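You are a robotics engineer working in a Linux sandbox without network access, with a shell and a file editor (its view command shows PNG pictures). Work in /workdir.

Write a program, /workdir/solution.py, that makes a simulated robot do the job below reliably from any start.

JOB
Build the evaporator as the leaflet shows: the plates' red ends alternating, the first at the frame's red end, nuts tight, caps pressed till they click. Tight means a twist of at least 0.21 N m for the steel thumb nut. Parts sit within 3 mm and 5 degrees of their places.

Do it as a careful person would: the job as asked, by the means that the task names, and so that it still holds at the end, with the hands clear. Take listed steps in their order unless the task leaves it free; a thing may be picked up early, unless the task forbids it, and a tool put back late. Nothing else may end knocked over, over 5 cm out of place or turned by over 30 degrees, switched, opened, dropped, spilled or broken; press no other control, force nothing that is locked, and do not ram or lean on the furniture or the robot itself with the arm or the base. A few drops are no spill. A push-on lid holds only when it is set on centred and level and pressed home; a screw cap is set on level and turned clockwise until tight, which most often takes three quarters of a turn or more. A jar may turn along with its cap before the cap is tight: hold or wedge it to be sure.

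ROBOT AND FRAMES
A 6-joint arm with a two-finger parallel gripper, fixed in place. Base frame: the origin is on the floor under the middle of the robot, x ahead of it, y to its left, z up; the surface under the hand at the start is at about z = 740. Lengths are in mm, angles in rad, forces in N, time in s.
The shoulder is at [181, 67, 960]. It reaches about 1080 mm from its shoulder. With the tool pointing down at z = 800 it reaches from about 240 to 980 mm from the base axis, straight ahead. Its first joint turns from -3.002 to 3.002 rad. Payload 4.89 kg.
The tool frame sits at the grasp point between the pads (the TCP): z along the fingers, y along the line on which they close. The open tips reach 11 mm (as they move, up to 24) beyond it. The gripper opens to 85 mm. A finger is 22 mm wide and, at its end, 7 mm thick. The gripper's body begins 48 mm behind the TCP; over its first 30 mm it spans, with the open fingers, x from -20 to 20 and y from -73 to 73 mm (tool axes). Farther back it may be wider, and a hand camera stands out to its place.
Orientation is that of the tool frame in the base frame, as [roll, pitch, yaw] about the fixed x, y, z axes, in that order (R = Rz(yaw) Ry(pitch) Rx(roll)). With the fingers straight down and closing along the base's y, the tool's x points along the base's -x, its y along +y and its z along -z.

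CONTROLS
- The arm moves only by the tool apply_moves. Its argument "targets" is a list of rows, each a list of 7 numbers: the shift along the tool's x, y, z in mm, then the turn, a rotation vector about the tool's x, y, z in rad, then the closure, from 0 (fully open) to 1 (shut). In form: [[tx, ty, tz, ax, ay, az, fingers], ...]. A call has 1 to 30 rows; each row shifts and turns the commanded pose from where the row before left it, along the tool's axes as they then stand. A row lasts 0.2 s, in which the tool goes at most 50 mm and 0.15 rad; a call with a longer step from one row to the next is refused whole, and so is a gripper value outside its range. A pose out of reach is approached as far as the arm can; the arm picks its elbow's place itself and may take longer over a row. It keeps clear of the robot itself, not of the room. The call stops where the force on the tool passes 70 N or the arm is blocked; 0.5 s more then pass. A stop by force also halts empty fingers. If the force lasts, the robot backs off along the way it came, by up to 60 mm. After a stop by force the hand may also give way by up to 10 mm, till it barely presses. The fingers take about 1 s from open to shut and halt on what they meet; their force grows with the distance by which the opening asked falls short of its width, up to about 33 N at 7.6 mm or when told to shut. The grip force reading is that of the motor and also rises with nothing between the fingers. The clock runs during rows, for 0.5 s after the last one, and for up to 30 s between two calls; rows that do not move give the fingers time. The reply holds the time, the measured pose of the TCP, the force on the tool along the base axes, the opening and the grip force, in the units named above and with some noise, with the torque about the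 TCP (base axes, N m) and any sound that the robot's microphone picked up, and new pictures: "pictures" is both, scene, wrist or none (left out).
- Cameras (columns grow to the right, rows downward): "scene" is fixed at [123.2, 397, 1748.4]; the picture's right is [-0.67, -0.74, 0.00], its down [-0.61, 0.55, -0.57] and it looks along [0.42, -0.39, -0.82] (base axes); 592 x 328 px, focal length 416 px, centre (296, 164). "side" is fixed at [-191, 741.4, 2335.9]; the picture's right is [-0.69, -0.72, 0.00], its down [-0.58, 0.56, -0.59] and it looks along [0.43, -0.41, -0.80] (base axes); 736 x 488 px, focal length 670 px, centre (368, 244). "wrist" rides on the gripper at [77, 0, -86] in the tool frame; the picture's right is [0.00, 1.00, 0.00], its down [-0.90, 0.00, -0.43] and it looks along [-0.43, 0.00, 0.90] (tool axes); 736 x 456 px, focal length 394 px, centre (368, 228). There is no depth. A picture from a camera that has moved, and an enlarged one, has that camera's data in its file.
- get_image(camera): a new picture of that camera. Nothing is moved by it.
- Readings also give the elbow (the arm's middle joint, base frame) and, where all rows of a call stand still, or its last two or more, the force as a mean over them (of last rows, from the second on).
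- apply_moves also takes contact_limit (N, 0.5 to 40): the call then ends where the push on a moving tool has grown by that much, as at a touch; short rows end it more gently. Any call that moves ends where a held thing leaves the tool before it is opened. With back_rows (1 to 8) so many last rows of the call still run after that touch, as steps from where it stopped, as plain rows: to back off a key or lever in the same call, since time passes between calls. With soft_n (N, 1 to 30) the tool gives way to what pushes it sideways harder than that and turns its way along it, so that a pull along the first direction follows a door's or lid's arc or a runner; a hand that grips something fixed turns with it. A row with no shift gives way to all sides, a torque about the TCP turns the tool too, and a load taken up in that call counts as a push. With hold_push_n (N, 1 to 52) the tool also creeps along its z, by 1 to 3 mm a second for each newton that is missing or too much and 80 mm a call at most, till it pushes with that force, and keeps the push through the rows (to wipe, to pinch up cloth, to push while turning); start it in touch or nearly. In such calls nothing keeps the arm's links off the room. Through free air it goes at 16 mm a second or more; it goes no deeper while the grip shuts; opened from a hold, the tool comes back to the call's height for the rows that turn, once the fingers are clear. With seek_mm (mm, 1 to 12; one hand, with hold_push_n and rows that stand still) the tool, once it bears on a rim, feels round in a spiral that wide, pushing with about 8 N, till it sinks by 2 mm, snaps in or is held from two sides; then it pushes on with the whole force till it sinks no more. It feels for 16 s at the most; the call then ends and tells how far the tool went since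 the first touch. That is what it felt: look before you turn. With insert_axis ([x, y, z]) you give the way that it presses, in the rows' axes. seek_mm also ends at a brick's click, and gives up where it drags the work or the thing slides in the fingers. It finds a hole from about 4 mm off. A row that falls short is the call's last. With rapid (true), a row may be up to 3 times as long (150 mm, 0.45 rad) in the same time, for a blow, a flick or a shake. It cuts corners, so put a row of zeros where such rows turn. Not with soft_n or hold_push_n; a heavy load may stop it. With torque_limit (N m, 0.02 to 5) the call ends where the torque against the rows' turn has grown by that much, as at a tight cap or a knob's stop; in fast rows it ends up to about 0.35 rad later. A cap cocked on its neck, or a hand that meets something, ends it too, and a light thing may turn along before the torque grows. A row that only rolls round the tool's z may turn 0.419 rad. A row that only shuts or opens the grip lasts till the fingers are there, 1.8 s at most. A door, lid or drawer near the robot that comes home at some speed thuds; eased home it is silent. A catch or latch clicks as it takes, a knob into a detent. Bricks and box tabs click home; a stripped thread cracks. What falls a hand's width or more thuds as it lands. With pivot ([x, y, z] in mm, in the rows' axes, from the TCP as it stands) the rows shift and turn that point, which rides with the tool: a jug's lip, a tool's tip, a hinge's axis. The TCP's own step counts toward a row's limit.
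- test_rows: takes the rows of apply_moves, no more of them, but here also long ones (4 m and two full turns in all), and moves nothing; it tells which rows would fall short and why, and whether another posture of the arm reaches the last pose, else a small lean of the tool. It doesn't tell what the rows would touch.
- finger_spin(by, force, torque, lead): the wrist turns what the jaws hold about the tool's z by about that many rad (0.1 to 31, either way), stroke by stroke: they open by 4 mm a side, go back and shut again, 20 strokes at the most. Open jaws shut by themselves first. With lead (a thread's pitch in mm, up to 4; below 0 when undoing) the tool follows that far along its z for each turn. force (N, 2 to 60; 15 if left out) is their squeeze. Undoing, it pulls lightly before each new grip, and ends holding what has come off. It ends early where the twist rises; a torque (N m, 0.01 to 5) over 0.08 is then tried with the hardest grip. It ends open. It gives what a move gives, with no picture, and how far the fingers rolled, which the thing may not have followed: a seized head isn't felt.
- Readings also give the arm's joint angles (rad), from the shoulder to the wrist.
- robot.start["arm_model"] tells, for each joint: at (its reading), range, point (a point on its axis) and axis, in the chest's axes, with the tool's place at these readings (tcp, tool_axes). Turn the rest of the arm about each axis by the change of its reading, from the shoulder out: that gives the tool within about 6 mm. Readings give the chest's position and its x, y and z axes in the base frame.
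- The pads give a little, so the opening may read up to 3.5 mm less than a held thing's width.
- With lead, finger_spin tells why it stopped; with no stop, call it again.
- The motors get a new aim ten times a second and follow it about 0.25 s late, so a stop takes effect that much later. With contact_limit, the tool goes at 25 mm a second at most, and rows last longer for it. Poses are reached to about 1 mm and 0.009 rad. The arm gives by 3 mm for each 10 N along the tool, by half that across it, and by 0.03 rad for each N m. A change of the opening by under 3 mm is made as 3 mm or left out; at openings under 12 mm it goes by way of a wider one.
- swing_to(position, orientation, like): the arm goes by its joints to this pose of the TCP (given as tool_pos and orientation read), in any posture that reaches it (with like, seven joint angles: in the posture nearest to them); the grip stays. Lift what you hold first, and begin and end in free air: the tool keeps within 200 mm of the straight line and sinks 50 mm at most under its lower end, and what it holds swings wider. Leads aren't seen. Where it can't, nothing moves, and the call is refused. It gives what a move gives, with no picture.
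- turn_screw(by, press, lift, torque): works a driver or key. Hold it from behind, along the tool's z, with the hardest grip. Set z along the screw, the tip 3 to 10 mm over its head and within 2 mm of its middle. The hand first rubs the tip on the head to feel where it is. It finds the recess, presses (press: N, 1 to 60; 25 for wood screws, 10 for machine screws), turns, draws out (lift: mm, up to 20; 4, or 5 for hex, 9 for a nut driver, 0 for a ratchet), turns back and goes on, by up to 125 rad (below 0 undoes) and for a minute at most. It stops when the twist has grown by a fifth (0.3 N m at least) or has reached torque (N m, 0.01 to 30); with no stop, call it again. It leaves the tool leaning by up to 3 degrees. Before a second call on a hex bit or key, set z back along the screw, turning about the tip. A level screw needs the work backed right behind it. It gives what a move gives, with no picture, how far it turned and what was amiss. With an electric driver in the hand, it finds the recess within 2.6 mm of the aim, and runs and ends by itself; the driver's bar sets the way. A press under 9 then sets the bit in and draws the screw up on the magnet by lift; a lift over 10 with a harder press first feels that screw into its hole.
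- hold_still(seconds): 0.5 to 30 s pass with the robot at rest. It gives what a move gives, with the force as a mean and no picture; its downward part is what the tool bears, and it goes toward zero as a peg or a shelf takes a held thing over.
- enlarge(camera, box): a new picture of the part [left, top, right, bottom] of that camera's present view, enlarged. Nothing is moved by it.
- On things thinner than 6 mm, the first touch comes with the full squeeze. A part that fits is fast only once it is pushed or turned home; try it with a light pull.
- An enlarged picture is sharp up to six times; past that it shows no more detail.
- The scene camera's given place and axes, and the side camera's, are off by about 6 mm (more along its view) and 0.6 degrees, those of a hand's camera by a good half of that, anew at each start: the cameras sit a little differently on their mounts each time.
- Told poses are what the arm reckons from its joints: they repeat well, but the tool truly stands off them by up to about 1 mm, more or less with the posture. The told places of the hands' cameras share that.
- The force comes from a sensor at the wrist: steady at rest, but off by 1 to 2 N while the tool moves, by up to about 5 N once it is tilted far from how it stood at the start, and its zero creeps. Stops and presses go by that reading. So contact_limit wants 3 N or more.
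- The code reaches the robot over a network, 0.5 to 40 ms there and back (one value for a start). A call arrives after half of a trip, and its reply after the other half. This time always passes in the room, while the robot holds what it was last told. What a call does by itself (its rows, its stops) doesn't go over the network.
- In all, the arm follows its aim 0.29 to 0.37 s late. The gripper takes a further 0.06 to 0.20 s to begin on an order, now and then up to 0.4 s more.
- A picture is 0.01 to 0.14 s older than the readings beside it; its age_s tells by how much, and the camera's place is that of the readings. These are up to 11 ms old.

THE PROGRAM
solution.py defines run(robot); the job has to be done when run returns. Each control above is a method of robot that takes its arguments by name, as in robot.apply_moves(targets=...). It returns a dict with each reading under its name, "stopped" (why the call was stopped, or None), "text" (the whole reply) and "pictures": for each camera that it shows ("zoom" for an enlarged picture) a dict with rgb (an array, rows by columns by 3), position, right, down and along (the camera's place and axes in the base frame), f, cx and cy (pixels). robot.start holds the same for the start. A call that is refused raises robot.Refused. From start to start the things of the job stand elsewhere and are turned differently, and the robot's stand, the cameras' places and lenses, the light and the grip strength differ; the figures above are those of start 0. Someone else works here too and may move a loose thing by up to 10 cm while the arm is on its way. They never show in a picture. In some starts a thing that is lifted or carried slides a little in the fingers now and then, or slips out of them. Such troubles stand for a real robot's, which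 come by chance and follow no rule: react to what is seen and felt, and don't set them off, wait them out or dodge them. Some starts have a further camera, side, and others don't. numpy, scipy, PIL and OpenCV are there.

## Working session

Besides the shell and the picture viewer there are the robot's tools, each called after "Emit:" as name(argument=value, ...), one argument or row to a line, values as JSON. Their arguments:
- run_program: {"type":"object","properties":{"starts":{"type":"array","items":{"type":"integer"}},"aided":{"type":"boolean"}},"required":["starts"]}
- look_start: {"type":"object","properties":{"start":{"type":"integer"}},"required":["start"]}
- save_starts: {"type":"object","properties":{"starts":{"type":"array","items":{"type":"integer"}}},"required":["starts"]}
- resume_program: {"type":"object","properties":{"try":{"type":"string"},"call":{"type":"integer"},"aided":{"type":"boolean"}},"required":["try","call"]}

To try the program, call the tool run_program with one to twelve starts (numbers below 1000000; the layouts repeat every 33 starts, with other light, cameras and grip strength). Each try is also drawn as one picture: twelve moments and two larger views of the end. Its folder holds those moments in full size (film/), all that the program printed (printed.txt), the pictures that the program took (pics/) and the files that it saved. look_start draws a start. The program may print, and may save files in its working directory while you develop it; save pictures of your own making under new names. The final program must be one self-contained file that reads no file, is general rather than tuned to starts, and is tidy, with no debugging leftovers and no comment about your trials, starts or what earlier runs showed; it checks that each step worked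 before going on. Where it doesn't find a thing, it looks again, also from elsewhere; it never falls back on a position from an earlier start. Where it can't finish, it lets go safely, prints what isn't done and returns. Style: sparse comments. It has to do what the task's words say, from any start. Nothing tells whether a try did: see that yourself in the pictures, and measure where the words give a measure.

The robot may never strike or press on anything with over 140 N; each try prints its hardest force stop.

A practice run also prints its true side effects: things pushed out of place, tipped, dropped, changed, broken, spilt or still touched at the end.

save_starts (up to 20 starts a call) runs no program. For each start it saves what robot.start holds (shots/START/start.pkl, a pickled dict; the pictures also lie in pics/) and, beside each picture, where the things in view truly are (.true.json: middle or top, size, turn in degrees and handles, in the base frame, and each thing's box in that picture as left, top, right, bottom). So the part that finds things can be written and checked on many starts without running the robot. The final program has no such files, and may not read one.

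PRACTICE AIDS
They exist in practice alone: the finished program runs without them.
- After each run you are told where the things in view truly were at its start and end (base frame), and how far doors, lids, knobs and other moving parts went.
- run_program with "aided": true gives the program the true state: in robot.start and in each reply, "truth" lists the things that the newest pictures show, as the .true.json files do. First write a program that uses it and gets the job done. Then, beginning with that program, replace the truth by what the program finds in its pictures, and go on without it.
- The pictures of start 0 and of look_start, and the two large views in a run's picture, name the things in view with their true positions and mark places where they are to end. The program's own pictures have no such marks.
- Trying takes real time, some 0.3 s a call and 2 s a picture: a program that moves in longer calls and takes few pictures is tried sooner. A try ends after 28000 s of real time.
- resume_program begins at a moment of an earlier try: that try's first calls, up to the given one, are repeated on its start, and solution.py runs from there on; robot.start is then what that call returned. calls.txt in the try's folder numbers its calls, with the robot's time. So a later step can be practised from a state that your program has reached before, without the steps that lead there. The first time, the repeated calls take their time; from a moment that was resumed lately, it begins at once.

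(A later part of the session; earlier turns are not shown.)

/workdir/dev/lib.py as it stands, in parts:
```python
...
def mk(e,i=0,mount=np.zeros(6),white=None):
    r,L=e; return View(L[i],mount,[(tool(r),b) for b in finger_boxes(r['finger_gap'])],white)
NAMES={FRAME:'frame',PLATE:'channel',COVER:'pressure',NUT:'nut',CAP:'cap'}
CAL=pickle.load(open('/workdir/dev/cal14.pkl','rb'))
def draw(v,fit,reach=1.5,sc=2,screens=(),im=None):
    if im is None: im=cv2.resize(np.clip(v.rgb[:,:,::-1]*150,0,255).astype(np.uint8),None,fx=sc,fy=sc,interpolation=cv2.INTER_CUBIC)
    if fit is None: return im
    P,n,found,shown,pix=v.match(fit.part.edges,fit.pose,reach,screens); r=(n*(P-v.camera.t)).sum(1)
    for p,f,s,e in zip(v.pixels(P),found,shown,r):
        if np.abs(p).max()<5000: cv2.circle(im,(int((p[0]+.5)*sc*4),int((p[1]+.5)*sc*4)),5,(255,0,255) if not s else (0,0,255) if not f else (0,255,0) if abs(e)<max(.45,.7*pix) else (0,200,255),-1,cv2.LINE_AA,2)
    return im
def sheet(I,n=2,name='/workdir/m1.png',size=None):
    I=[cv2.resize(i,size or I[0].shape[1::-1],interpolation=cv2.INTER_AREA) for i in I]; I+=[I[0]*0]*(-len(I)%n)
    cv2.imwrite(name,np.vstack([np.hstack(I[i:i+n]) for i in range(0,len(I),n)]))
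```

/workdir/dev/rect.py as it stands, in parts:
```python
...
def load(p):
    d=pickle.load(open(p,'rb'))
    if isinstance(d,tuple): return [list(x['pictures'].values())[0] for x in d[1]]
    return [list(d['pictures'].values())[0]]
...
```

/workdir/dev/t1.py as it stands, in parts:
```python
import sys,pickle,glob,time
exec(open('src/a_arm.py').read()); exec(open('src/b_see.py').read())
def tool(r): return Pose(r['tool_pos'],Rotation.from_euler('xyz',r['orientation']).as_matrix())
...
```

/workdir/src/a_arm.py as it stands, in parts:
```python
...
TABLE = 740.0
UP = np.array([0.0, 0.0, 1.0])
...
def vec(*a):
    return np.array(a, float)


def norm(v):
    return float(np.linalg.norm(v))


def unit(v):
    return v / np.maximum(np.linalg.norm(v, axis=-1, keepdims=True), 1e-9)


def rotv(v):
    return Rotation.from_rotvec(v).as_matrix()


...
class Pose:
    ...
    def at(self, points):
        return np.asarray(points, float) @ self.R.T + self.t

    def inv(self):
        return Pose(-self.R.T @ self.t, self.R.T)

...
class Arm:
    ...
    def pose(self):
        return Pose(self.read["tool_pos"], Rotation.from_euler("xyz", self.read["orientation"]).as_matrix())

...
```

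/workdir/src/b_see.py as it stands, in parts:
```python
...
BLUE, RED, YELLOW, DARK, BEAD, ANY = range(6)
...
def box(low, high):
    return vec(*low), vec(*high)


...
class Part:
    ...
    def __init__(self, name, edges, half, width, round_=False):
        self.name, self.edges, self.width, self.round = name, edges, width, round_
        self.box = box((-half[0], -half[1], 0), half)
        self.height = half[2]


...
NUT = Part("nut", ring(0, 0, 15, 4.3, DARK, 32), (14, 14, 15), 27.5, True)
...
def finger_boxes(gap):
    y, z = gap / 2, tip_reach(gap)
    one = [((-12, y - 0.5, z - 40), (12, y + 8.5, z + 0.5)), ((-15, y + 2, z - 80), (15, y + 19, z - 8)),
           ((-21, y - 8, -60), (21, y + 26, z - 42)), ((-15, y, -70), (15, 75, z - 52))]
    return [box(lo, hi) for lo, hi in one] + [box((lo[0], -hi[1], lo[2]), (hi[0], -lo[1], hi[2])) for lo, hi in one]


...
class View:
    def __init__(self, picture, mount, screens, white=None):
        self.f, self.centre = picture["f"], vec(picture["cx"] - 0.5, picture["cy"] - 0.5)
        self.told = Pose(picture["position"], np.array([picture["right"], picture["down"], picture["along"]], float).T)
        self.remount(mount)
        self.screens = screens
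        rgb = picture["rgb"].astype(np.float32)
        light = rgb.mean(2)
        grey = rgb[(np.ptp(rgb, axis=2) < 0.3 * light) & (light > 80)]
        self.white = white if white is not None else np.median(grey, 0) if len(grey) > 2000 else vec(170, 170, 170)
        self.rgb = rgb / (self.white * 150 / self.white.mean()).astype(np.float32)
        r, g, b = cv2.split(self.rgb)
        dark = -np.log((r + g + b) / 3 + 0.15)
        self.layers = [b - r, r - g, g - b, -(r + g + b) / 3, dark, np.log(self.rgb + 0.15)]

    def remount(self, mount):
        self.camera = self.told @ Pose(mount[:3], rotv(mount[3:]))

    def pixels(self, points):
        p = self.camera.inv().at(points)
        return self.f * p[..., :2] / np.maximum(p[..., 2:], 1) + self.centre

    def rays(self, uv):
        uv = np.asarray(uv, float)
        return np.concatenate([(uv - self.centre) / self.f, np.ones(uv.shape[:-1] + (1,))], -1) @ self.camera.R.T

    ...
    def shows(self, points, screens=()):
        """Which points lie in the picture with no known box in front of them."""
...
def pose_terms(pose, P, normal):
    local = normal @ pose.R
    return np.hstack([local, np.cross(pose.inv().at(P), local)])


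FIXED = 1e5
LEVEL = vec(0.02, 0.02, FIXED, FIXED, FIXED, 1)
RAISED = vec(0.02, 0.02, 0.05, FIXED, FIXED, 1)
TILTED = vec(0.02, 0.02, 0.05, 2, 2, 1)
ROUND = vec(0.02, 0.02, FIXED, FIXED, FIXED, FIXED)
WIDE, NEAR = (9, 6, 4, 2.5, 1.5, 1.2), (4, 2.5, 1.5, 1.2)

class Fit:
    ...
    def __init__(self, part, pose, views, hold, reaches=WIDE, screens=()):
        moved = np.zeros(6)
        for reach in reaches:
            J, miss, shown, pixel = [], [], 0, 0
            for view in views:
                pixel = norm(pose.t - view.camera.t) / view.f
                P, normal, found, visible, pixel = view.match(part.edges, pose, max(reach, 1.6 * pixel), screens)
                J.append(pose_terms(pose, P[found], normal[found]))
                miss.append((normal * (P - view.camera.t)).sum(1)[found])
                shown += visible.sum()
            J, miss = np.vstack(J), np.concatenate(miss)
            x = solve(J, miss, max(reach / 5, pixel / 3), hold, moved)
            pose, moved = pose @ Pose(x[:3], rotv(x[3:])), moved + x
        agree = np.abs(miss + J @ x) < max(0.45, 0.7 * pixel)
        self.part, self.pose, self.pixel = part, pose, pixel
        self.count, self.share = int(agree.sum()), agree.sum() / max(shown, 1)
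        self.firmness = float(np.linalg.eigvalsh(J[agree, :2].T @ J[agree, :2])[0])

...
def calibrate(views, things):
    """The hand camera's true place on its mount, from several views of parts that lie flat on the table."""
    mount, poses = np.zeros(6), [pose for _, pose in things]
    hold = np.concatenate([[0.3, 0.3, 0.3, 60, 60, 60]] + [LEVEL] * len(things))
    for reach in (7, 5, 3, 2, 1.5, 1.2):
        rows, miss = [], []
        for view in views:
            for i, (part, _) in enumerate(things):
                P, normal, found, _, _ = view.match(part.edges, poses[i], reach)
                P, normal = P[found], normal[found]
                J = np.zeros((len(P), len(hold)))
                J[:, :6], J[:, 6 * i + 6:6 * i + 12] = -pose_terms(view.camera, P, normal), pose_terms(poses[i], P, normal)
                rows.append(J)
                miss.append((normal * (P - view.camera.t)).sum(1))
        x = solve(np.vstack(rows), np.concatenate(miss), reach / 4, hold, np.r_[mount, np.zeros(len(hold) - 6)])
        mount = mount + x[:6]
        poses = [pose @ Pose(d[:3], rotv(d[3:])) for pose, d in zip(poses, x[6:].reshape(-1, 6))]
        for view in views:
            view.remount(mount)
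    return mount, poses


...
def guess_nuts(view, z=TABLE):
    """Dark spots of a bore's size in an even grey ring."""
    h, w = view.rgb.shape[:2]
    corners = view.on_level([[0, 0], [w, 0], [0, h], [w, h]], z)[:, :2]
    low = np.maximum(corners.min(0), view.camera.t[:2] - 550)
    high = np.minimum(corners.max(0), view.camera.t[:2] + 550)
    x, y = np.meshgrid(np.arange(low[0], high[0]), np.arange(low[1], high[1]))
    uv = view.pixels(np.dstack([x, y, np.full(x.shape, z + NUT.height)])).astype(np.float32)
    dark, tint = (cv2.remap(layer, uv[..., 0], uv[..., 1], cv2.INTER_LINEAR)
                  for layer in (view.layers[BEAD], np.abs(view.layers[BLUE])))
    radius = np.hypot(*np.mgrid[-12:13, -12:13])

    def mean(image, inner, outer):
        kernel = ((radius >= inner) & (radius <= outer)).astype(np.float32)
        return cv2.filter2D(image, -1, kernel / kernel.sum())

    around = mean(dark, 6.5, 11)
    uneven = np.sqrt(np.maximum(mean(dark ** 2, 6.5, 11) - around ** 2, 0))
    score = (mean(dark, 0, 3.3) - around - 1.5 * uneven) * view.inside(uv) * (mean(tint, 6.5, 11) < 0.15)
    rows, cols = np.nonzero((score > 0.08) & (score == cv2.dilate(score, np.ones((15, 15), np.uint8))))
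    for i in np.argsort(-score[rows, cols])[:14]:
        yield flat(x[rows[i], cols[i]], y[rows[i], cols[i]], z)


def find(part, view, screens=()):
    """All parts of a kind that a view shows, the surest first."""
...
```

View /workdir/m1.png

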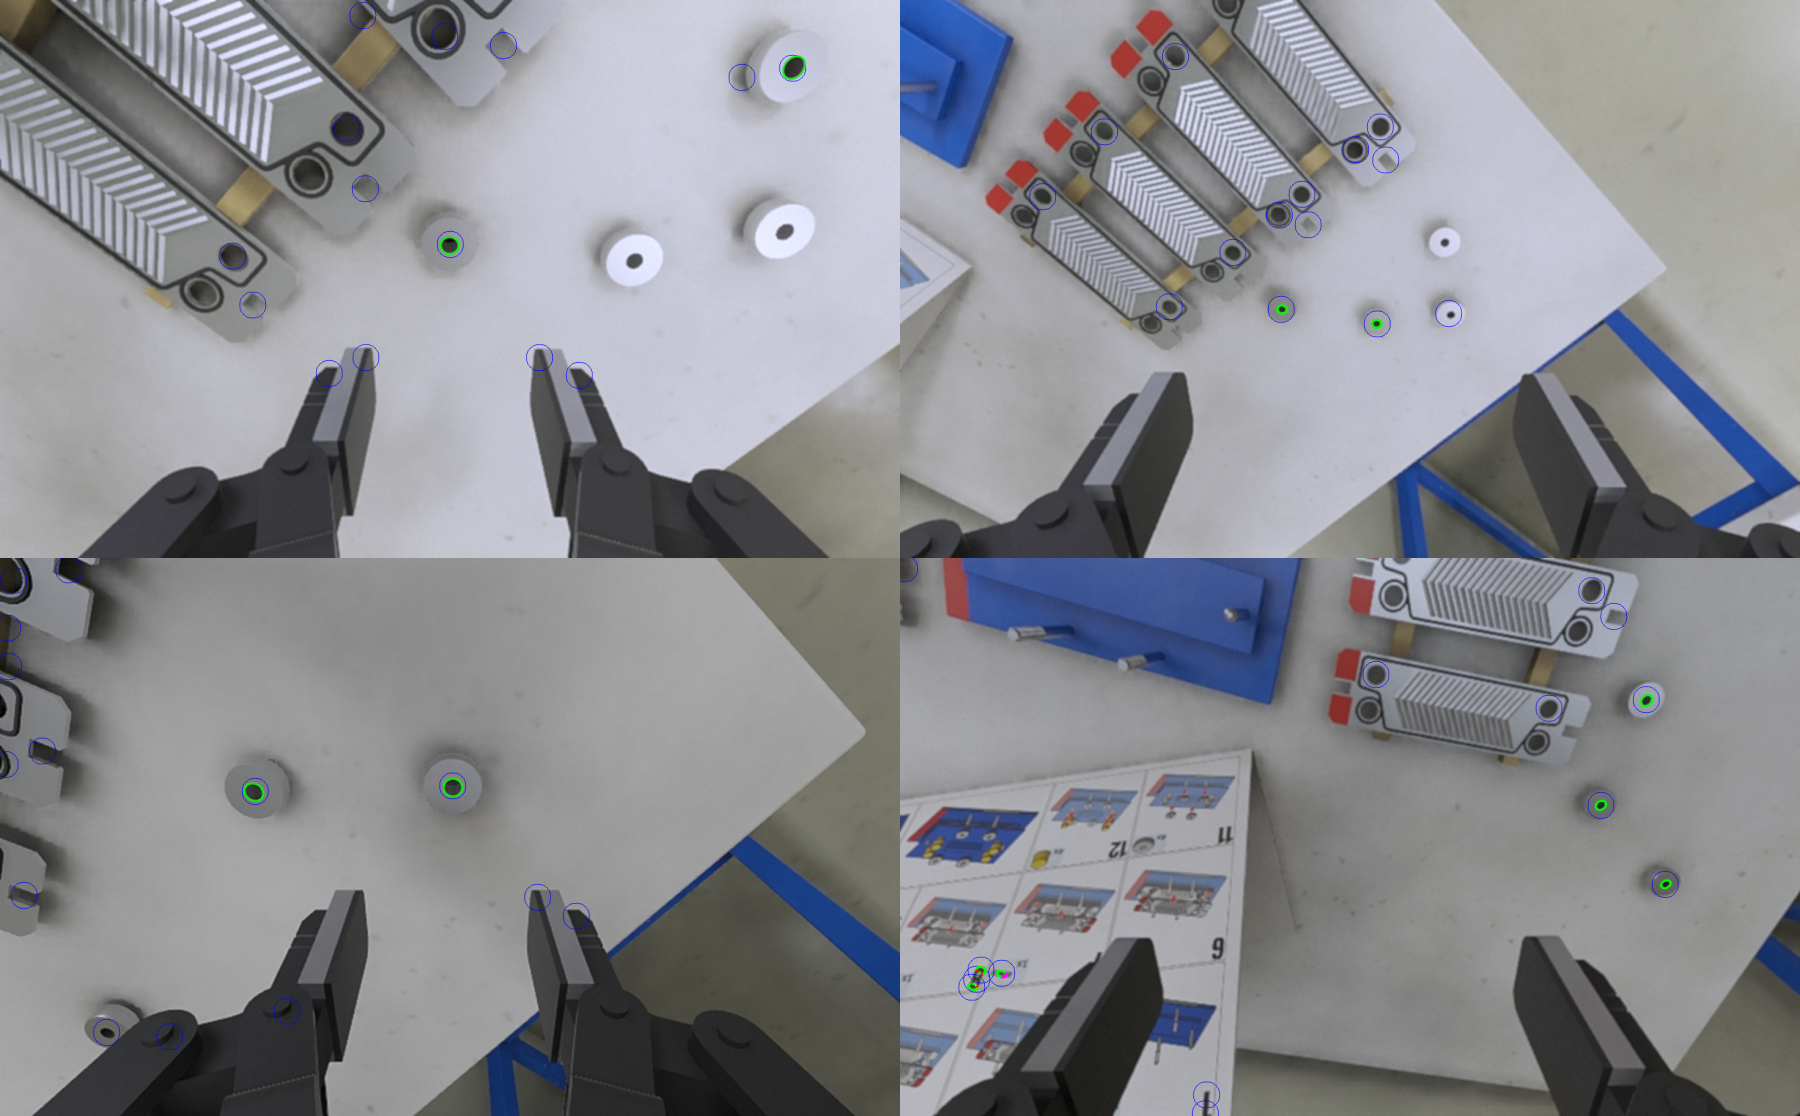

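```bash
cd /workdir && python - <<'E'
s=open('src/b_see.py').read()
old=s[s.index("    def __init__(self, picture, mount, screens, white=None):"):s.index("        r, g, b = cv2.split(self.rgb)\n")]
new='''    def __init__(self, picture, mount, screens):
        self.f, self.centre = picture["f"], vec(picture["cx"] - 0.5, picture["cy"] - 0.5)
        self.told = Pose(picture["position"], np.array([picture["right"], picture["down"], picture["along"]], float).T)
        self.remount(mount)
        self.screens = screens
        rgb = picture["rgb"].astype(np.float32)
        grey = rgb[(np.ptp(rgb, axis=2) < 0.3 * rgb.mean(2)) & (rgb.mean(2) > 70) & (rgb.max(2) < 250)]
        white = np.median(grey[grey.sum(1) >= np.median(grey.sum(1))], 0) if len(grey) > 2000 else vec(1, 1, 1)
        self.rgb = rgb / (150 * white / white.mean()).astype(np.float32)
'''
s=s.replace(old,new)
s=s.replace("for layer in (view.layers[BEAD], np.abs(view.layers[BLUE]))","for layer in (view.layers[BEAD], np.ptp(view.layers[ANY], axis=2))")
s=s.replace("(mean(tint, 6.5, 11) < 0.15)","(mean(tint, 6.5, 11) < 0.25)").replace("[:14]:","[:30]:")
s=s.replace('''LEVEL = vec(0.02, 0.02, FIXED, FIXED, FIXED, 1)
RAISED = vec(0.02, 0.02, 0.05, FIXED, FIXED, 1)
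TILTED = vec(0.02, 0.02, 0.05, 2, 2, 1)
ROUND = vec(0.02, 0.02, FIXED, FIXED, FIXED, FIXED)
''','''# How firmly a fit holds on to: shift x, y, z; turn x, y, z; the swell of all edges by blur or glare.
LEVEL = vec(0.02, 0.02, FIXED, FIXED, FIXED, 1, FIXED)
RAISED = vec(0.02, 0.02, 0.05, FIXED, FIXED, 1, FIXED)
TILTED = vec(0.02, 0.02, 0.05, 2, 2, 1, FIXED)
ROUND = vec(0.02, 0.02, FIXED, FIXED, FIXED, FIXED, 2)
''')
s=s.replace("J.append(pose_terms(pose, P[found], normal[found]))","J.append(np.column_stack([pose_terms(pose, P, normal), np.ones(len(P))])[found])")
s=s.replace("moved = np.zeros(6)\n        for reach","moved = np.zeros(7)\n        for reach")
s=s.replace("pose, moved = pose @ Pose(x[:3], rotv(x[3:])), moved + x","pose, moved = pose @ Pose(x[:3], rotv(x[3:6])), moved + np.r_[x[:6], 0]")
s=s.replace("+ [LEVEL] * len(things))","+ [LEVEL[:6]] * len(things))")
open('src/b_see.py','w').write(s)
s=open('dev/lib.py').read()
s=s.replace("finger_boxes(r['finger_gap'])],white)","finger_boxes(r['finger_gap'])])")
open('dev/lib.py','w').write(s)
E
cat > dev/t6.py <<'E'
from lib import *
for f in sorted(CAL):
    d=pickle.load(open(f,'rb')); out=f[9:17]
    T=[np.array(t['centre']) for t in d['truth'] if 'nut' in t['name']]
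    for k in ('nut0','nut1','s3','s4','s2','s5','s6'):
        v=mk(d[k],0,CAL[f]); L=find(NUT,v)
        E=[min(norm((ft.pose.t-t)[:2]) for t in T) for ft in L]
        vis=sum(v.shows(t+[0,0,7])[0] for t in T)
        tr=[ft.share for ft,e in zip(L,E) if e<6]; fa=[ft.share for ft,e in zip(L,E) if e>=6]
        out+=' | %d/%d %.2f F%d %.2f'%(len(tr),vis,min(tr+[1]),sum(x>=.9 for x in fa),max(fa+[0]))
    print(out)
E
python dev/t6.py
```

```text
start1/d | 1/1 1.00 F0 0.00 | 3/3 1.00 F0 0.00 | 3/3 1.00 F3 0.97 | 1/1 1.00 F2 0.94 | 4/4 1.00 F1 0.94 | 0/0 1.00 F0 0.88 | 0/0 1.00 F0 0.84
start11/ | 2/3 1.00 F0 0.00 | 2/2 1.00 F0 0.00 | 4/4 1.00 F0 0.75 | 2/2 1.00 F5 1.00 | 3/3 1.00 F1 0.91 | 0/0 1.00 F2 0.97 | 0/0 1.00 F0 0.81
start12/ | 2/2 1.00 F0 0.00 | 3/3 1.00 F0 0.00 | 4/4 0.94 F0 0.75 | 3/3 1.00 F2 0.94 | 3/3 1.00 F2 0.97 | 0/0 1.00 F2 0.97 | 0/0 1.00 F0 0.81
start16/ | 4/4 1.00 F0 0.00 | 3/3 0.81 F0 0.62 | 4/4 0.84 F0 0.75 | 4/4 1.00 F3 1.00 | 4/4 1.00 F3 1.00 | 0/0 1.00 F1 0.91 | 0/0 1.00 F0 0.75
start19/ | 4/4 1.00 F0 0.00 | 2/2 1.00 F0 0.00 | 4/4 1.00 F1 0.91 | 3/3 1.00 F2 0.97 | 4/4 1.00 F0 0.66 | 0/0 1.00 F2 0.94 | 0/0 1.00 F0 0.62
start2/d | 3/3 1.00 F0 0.62 | 2/2 1.00 F0 0.00 | 4/4 1.00 F4 0.94 | 2/2 1.00 F3 1.00 | 4/4 1.00 F3 1.00 | 0/0 1.00 F2 1.00 | 0/0 1.00 F0 0.85
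start20/ | 3/3 1.00 F0 0.62 | 3/3 1.00 F0 0.00 | 4/4 1.00 F1 0.97 | 3/3 1.00 F5 1.00 | 4/4 1.00 F0 0.75 | 0/0 1.00 F0 0.88 | 0/0 1.00 F0 0.62
start26/ | 2/2 1.00 F0 0.00 | 3/3 1.00 F0 0.00 | 4/4 1.00 F0 0.88 | 3/3 1.00 F1 0.94 | 3/4 1.00 F0 0.84 | 0/0 1.00 F0 0.84 | 0/0 1.00 F0 0.81
start3/d | 3/3 1.00 F0 0.80 | 3/3 1.00 F0 0.00 | 3/3 0.97 F2 1.00 | 4/4 1.00 F8 1.00 | 3/3 1.00 F1 0.90 | 0/0 1.00 F1 1.00 | 0/0 1.00 F0 0.75
start32/ | 2/2 1.00 F0 0.66 | 3/3 1.00 F0 0.00 | 4/4 1.00 F0 0.88 | 3/4 1.00 F4 1.00 | 3/3 1.00 F4 1.00 | 0/0 1.00 F2 1.00 | 0/0 1.00 F1 0.91
start4/d | 2/2 1.00 F0 0.66 | 3/3 1.00 F0 0.00 | 4/4 1.00 F0 0.66 | 3/3 1.00 F1 1.00 | 4/4 1.00 F0 0.81 | 0/0 1.00 F6 1.00 | 0/0 1.00 F0 0.62
start9/d | 3/3 1.00 F0 0.72 | 4/4 1.00 F0 0.00 | 4/4 1.00 F0 0.00 | 2/2 1.00 F6 1.00 | 4/4 1.00 F0 0.88 | 0/0 1.00 F3 0.97 | 0/0 1.00 F0 0.62
```

```bash
cd /workdir && cat >> src/b_see.py <<'E'


def find_leaflet(first, second):
    """The standing leaflet as a box, from the print that two views have in common; None where there is none."""
    sift = cv2.SIFT_create(contrastThreshold=0.02)
    (keys, looks), (keys2, looks2) = (
        sift.detectAndCompute(cv2.convertScaleAbs(v.rgb.mean(2), alpha=150), None) for v in (first, second))
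    if min(len(keys), len(keys2)) < 30:
        return None
    pairs = [m for m, n in cv2.BFMatcher().knnMatch(looks, looks2, k=2) if m.distance < 0.85 * n.distance]
    a = unit(first.rays(np.reshape([keys[m.queryIdx].pt for m in pairs], (-1, 2))))
    b = unit(second.rays(np.reshape([keys2[m.trainIdx].pt for m in pairs], (-1, 2))))
    across, base = np.cross(a, b), second.camera.t - first.camera.t
    depth = (np.cross(base, b) * across).sum(1) / ((across ** 2).sum(1) + 1e-12)
    points = first.camera.t + a * depth[:, None]
    points = points[(np.abs(unit(across) @ base) < 3) & (depth > 80) & (depth < 900) & (points[:, 2] > TABLE + 30)]
    best = points[:0]
    for p, q, r in np.random.default_rng(0).choice(points, (400, 3)) if len(points) >= 20 else []:
        normal = unit(np.cross(q - p, r - p))
        near = points[np.abs((points - p) @ normal) < 5]
        if norm(normal[:2]) > 0.5 and len(near) > len(best):
            best = near
    if len(best) < 20:
        return None
    normal = np.linalg.svd(best - best.mean(0), full_matrices=False)[2][2]
    normal *= np.sign(normal @ (first.camera.t - best[0]))
    along = unit(np.cross(UP, normal))
    pose = Pose(best.mean(0), np.column_stack([along, np.cross(normal, along), normal]))
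    x, y, _ = np.sort(pose.inv().at(best), axis=0).T
    return pose, box((x[1] - 40, (TABLE - pose.t[2]) / pose.R[2, 1], -12), (x[-2] + 40, y[-2] + 35, 2))
E
cat > dev/t8.py <<'E'
from lib import *
I=[]
for f in sorted(CAL):
    d=pickle.load(open(f,'rb')); t0=time.time()
    a,b=mk(d['l0'],0,CAL[f]),mk(d['l1'],0,CAL[f])
    L=find_leaflet(a,b)
    if L is None: print(f,'none'); continue
    pose,(lo,hi)=L
    print(f[9:17],pose.t,np.degrees(np.arccos(pose.R[2,2])).round(1),lo,hi,hi-lo,'top',pose.at([0,hi[1],0])[2].round(),round(time.time()-t0,1))
    v=a; im=draw(v,None,sc=1)
    c=[pose.at([x,y,0]) for x,y in((lo[0],lo[1]),(hi[0],lo[1]),(hi[0],hi[1]),(lo[0],hi[1]))]
    cv2.polylines(im,[v.pixels(np.array(c)).astype(np.int32)],True,(0,0,255),1); I.append(im)
sheet(I,3,size=(552,342))
E
python dev/t8.py
```

```text
start1/d [ 618.82 -750.05  895.78] 60.2 [-220.28 -179.45  -12.  ] [222.13 157.46   2.  ] [442.41 336.91  14.  ] top 1032.0 0.3
start11/ [ 731.33 -721.1   890.56] 60.1 [-246.8  -173.74  -12.  ] [205.55 160.78   2.  ] [452.35 334.51  14.  ] top 1030.0 0.3
start12/ [ 765.28 -814.19  918.96] 60.1 [-160.55 -206.41  -12.  ] [293.57 127.31   2.  ] [454.12 333.72  14.  ] top 1029.0 0.3
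start16/ [ 813.54 -717.21  897.61] 60.0 [-226.58 -181.98  -12.  ] [252.78 156.93   2.  ] [479.35 338.91  14.  ] top 1034.0 0.3
start19/ [ 773.51 -554.93  911.74] 59.8 [-216.81 -198.8   -12.  ] [252.89 138.48   2.  ] [469.7  337.28  14.  ] top 1031.0 0.3
start2/d [ 658.64 -664.12  883.45] 60.1 [-245.   -165.44  -12.  ] [233.74 168.22   2.  ] [478.74 333.66  14.  ] top 1029.0 0.3
start20/ [ 699.99 -714.94  889.74] 59.9 [-230.08 -173.06  -12.  ] [220.5  163.76   2.  ] [450.57 336.82  14.  ] top 1031.0 0.3
start26/ [ 875.79 -597.46  881.32] 59.9 [-272.89 -163.4   -12.  ] [193.06 174.87   2.  ] [465.95 338.27  14.  ] top 1033.0 0.3
start3/d [ 715.98 -714.96  877.76] 60.0 [-257.62 -159.01  -12.  ] [227.08 180.88   2.  ] [484.7  339.88  14.  ] top 1034.0 0.3
start32/ [ 801.3  -688.79  885.99] 60.2 [-223.37 -168.26  -12.  ] [245.65 168.46   2.  ] [469.02 336.72  14.  ] top 1032.0 0.3
start4/d [ 638.25 -636.22  894.79] 60.1 [-173.   -178.63  -12.  ] [278.7  158.67   2.  ] [451.71 337.3   14.  ] top 1032.0 0.3
start9/d [ 764.67 -571.86  890.67] 59.9 [-214.84 -174.08  -12.  ] [262.47 163.75   2.  ] [477.31 337.83  14.  ] top 1032.0 0.3
```

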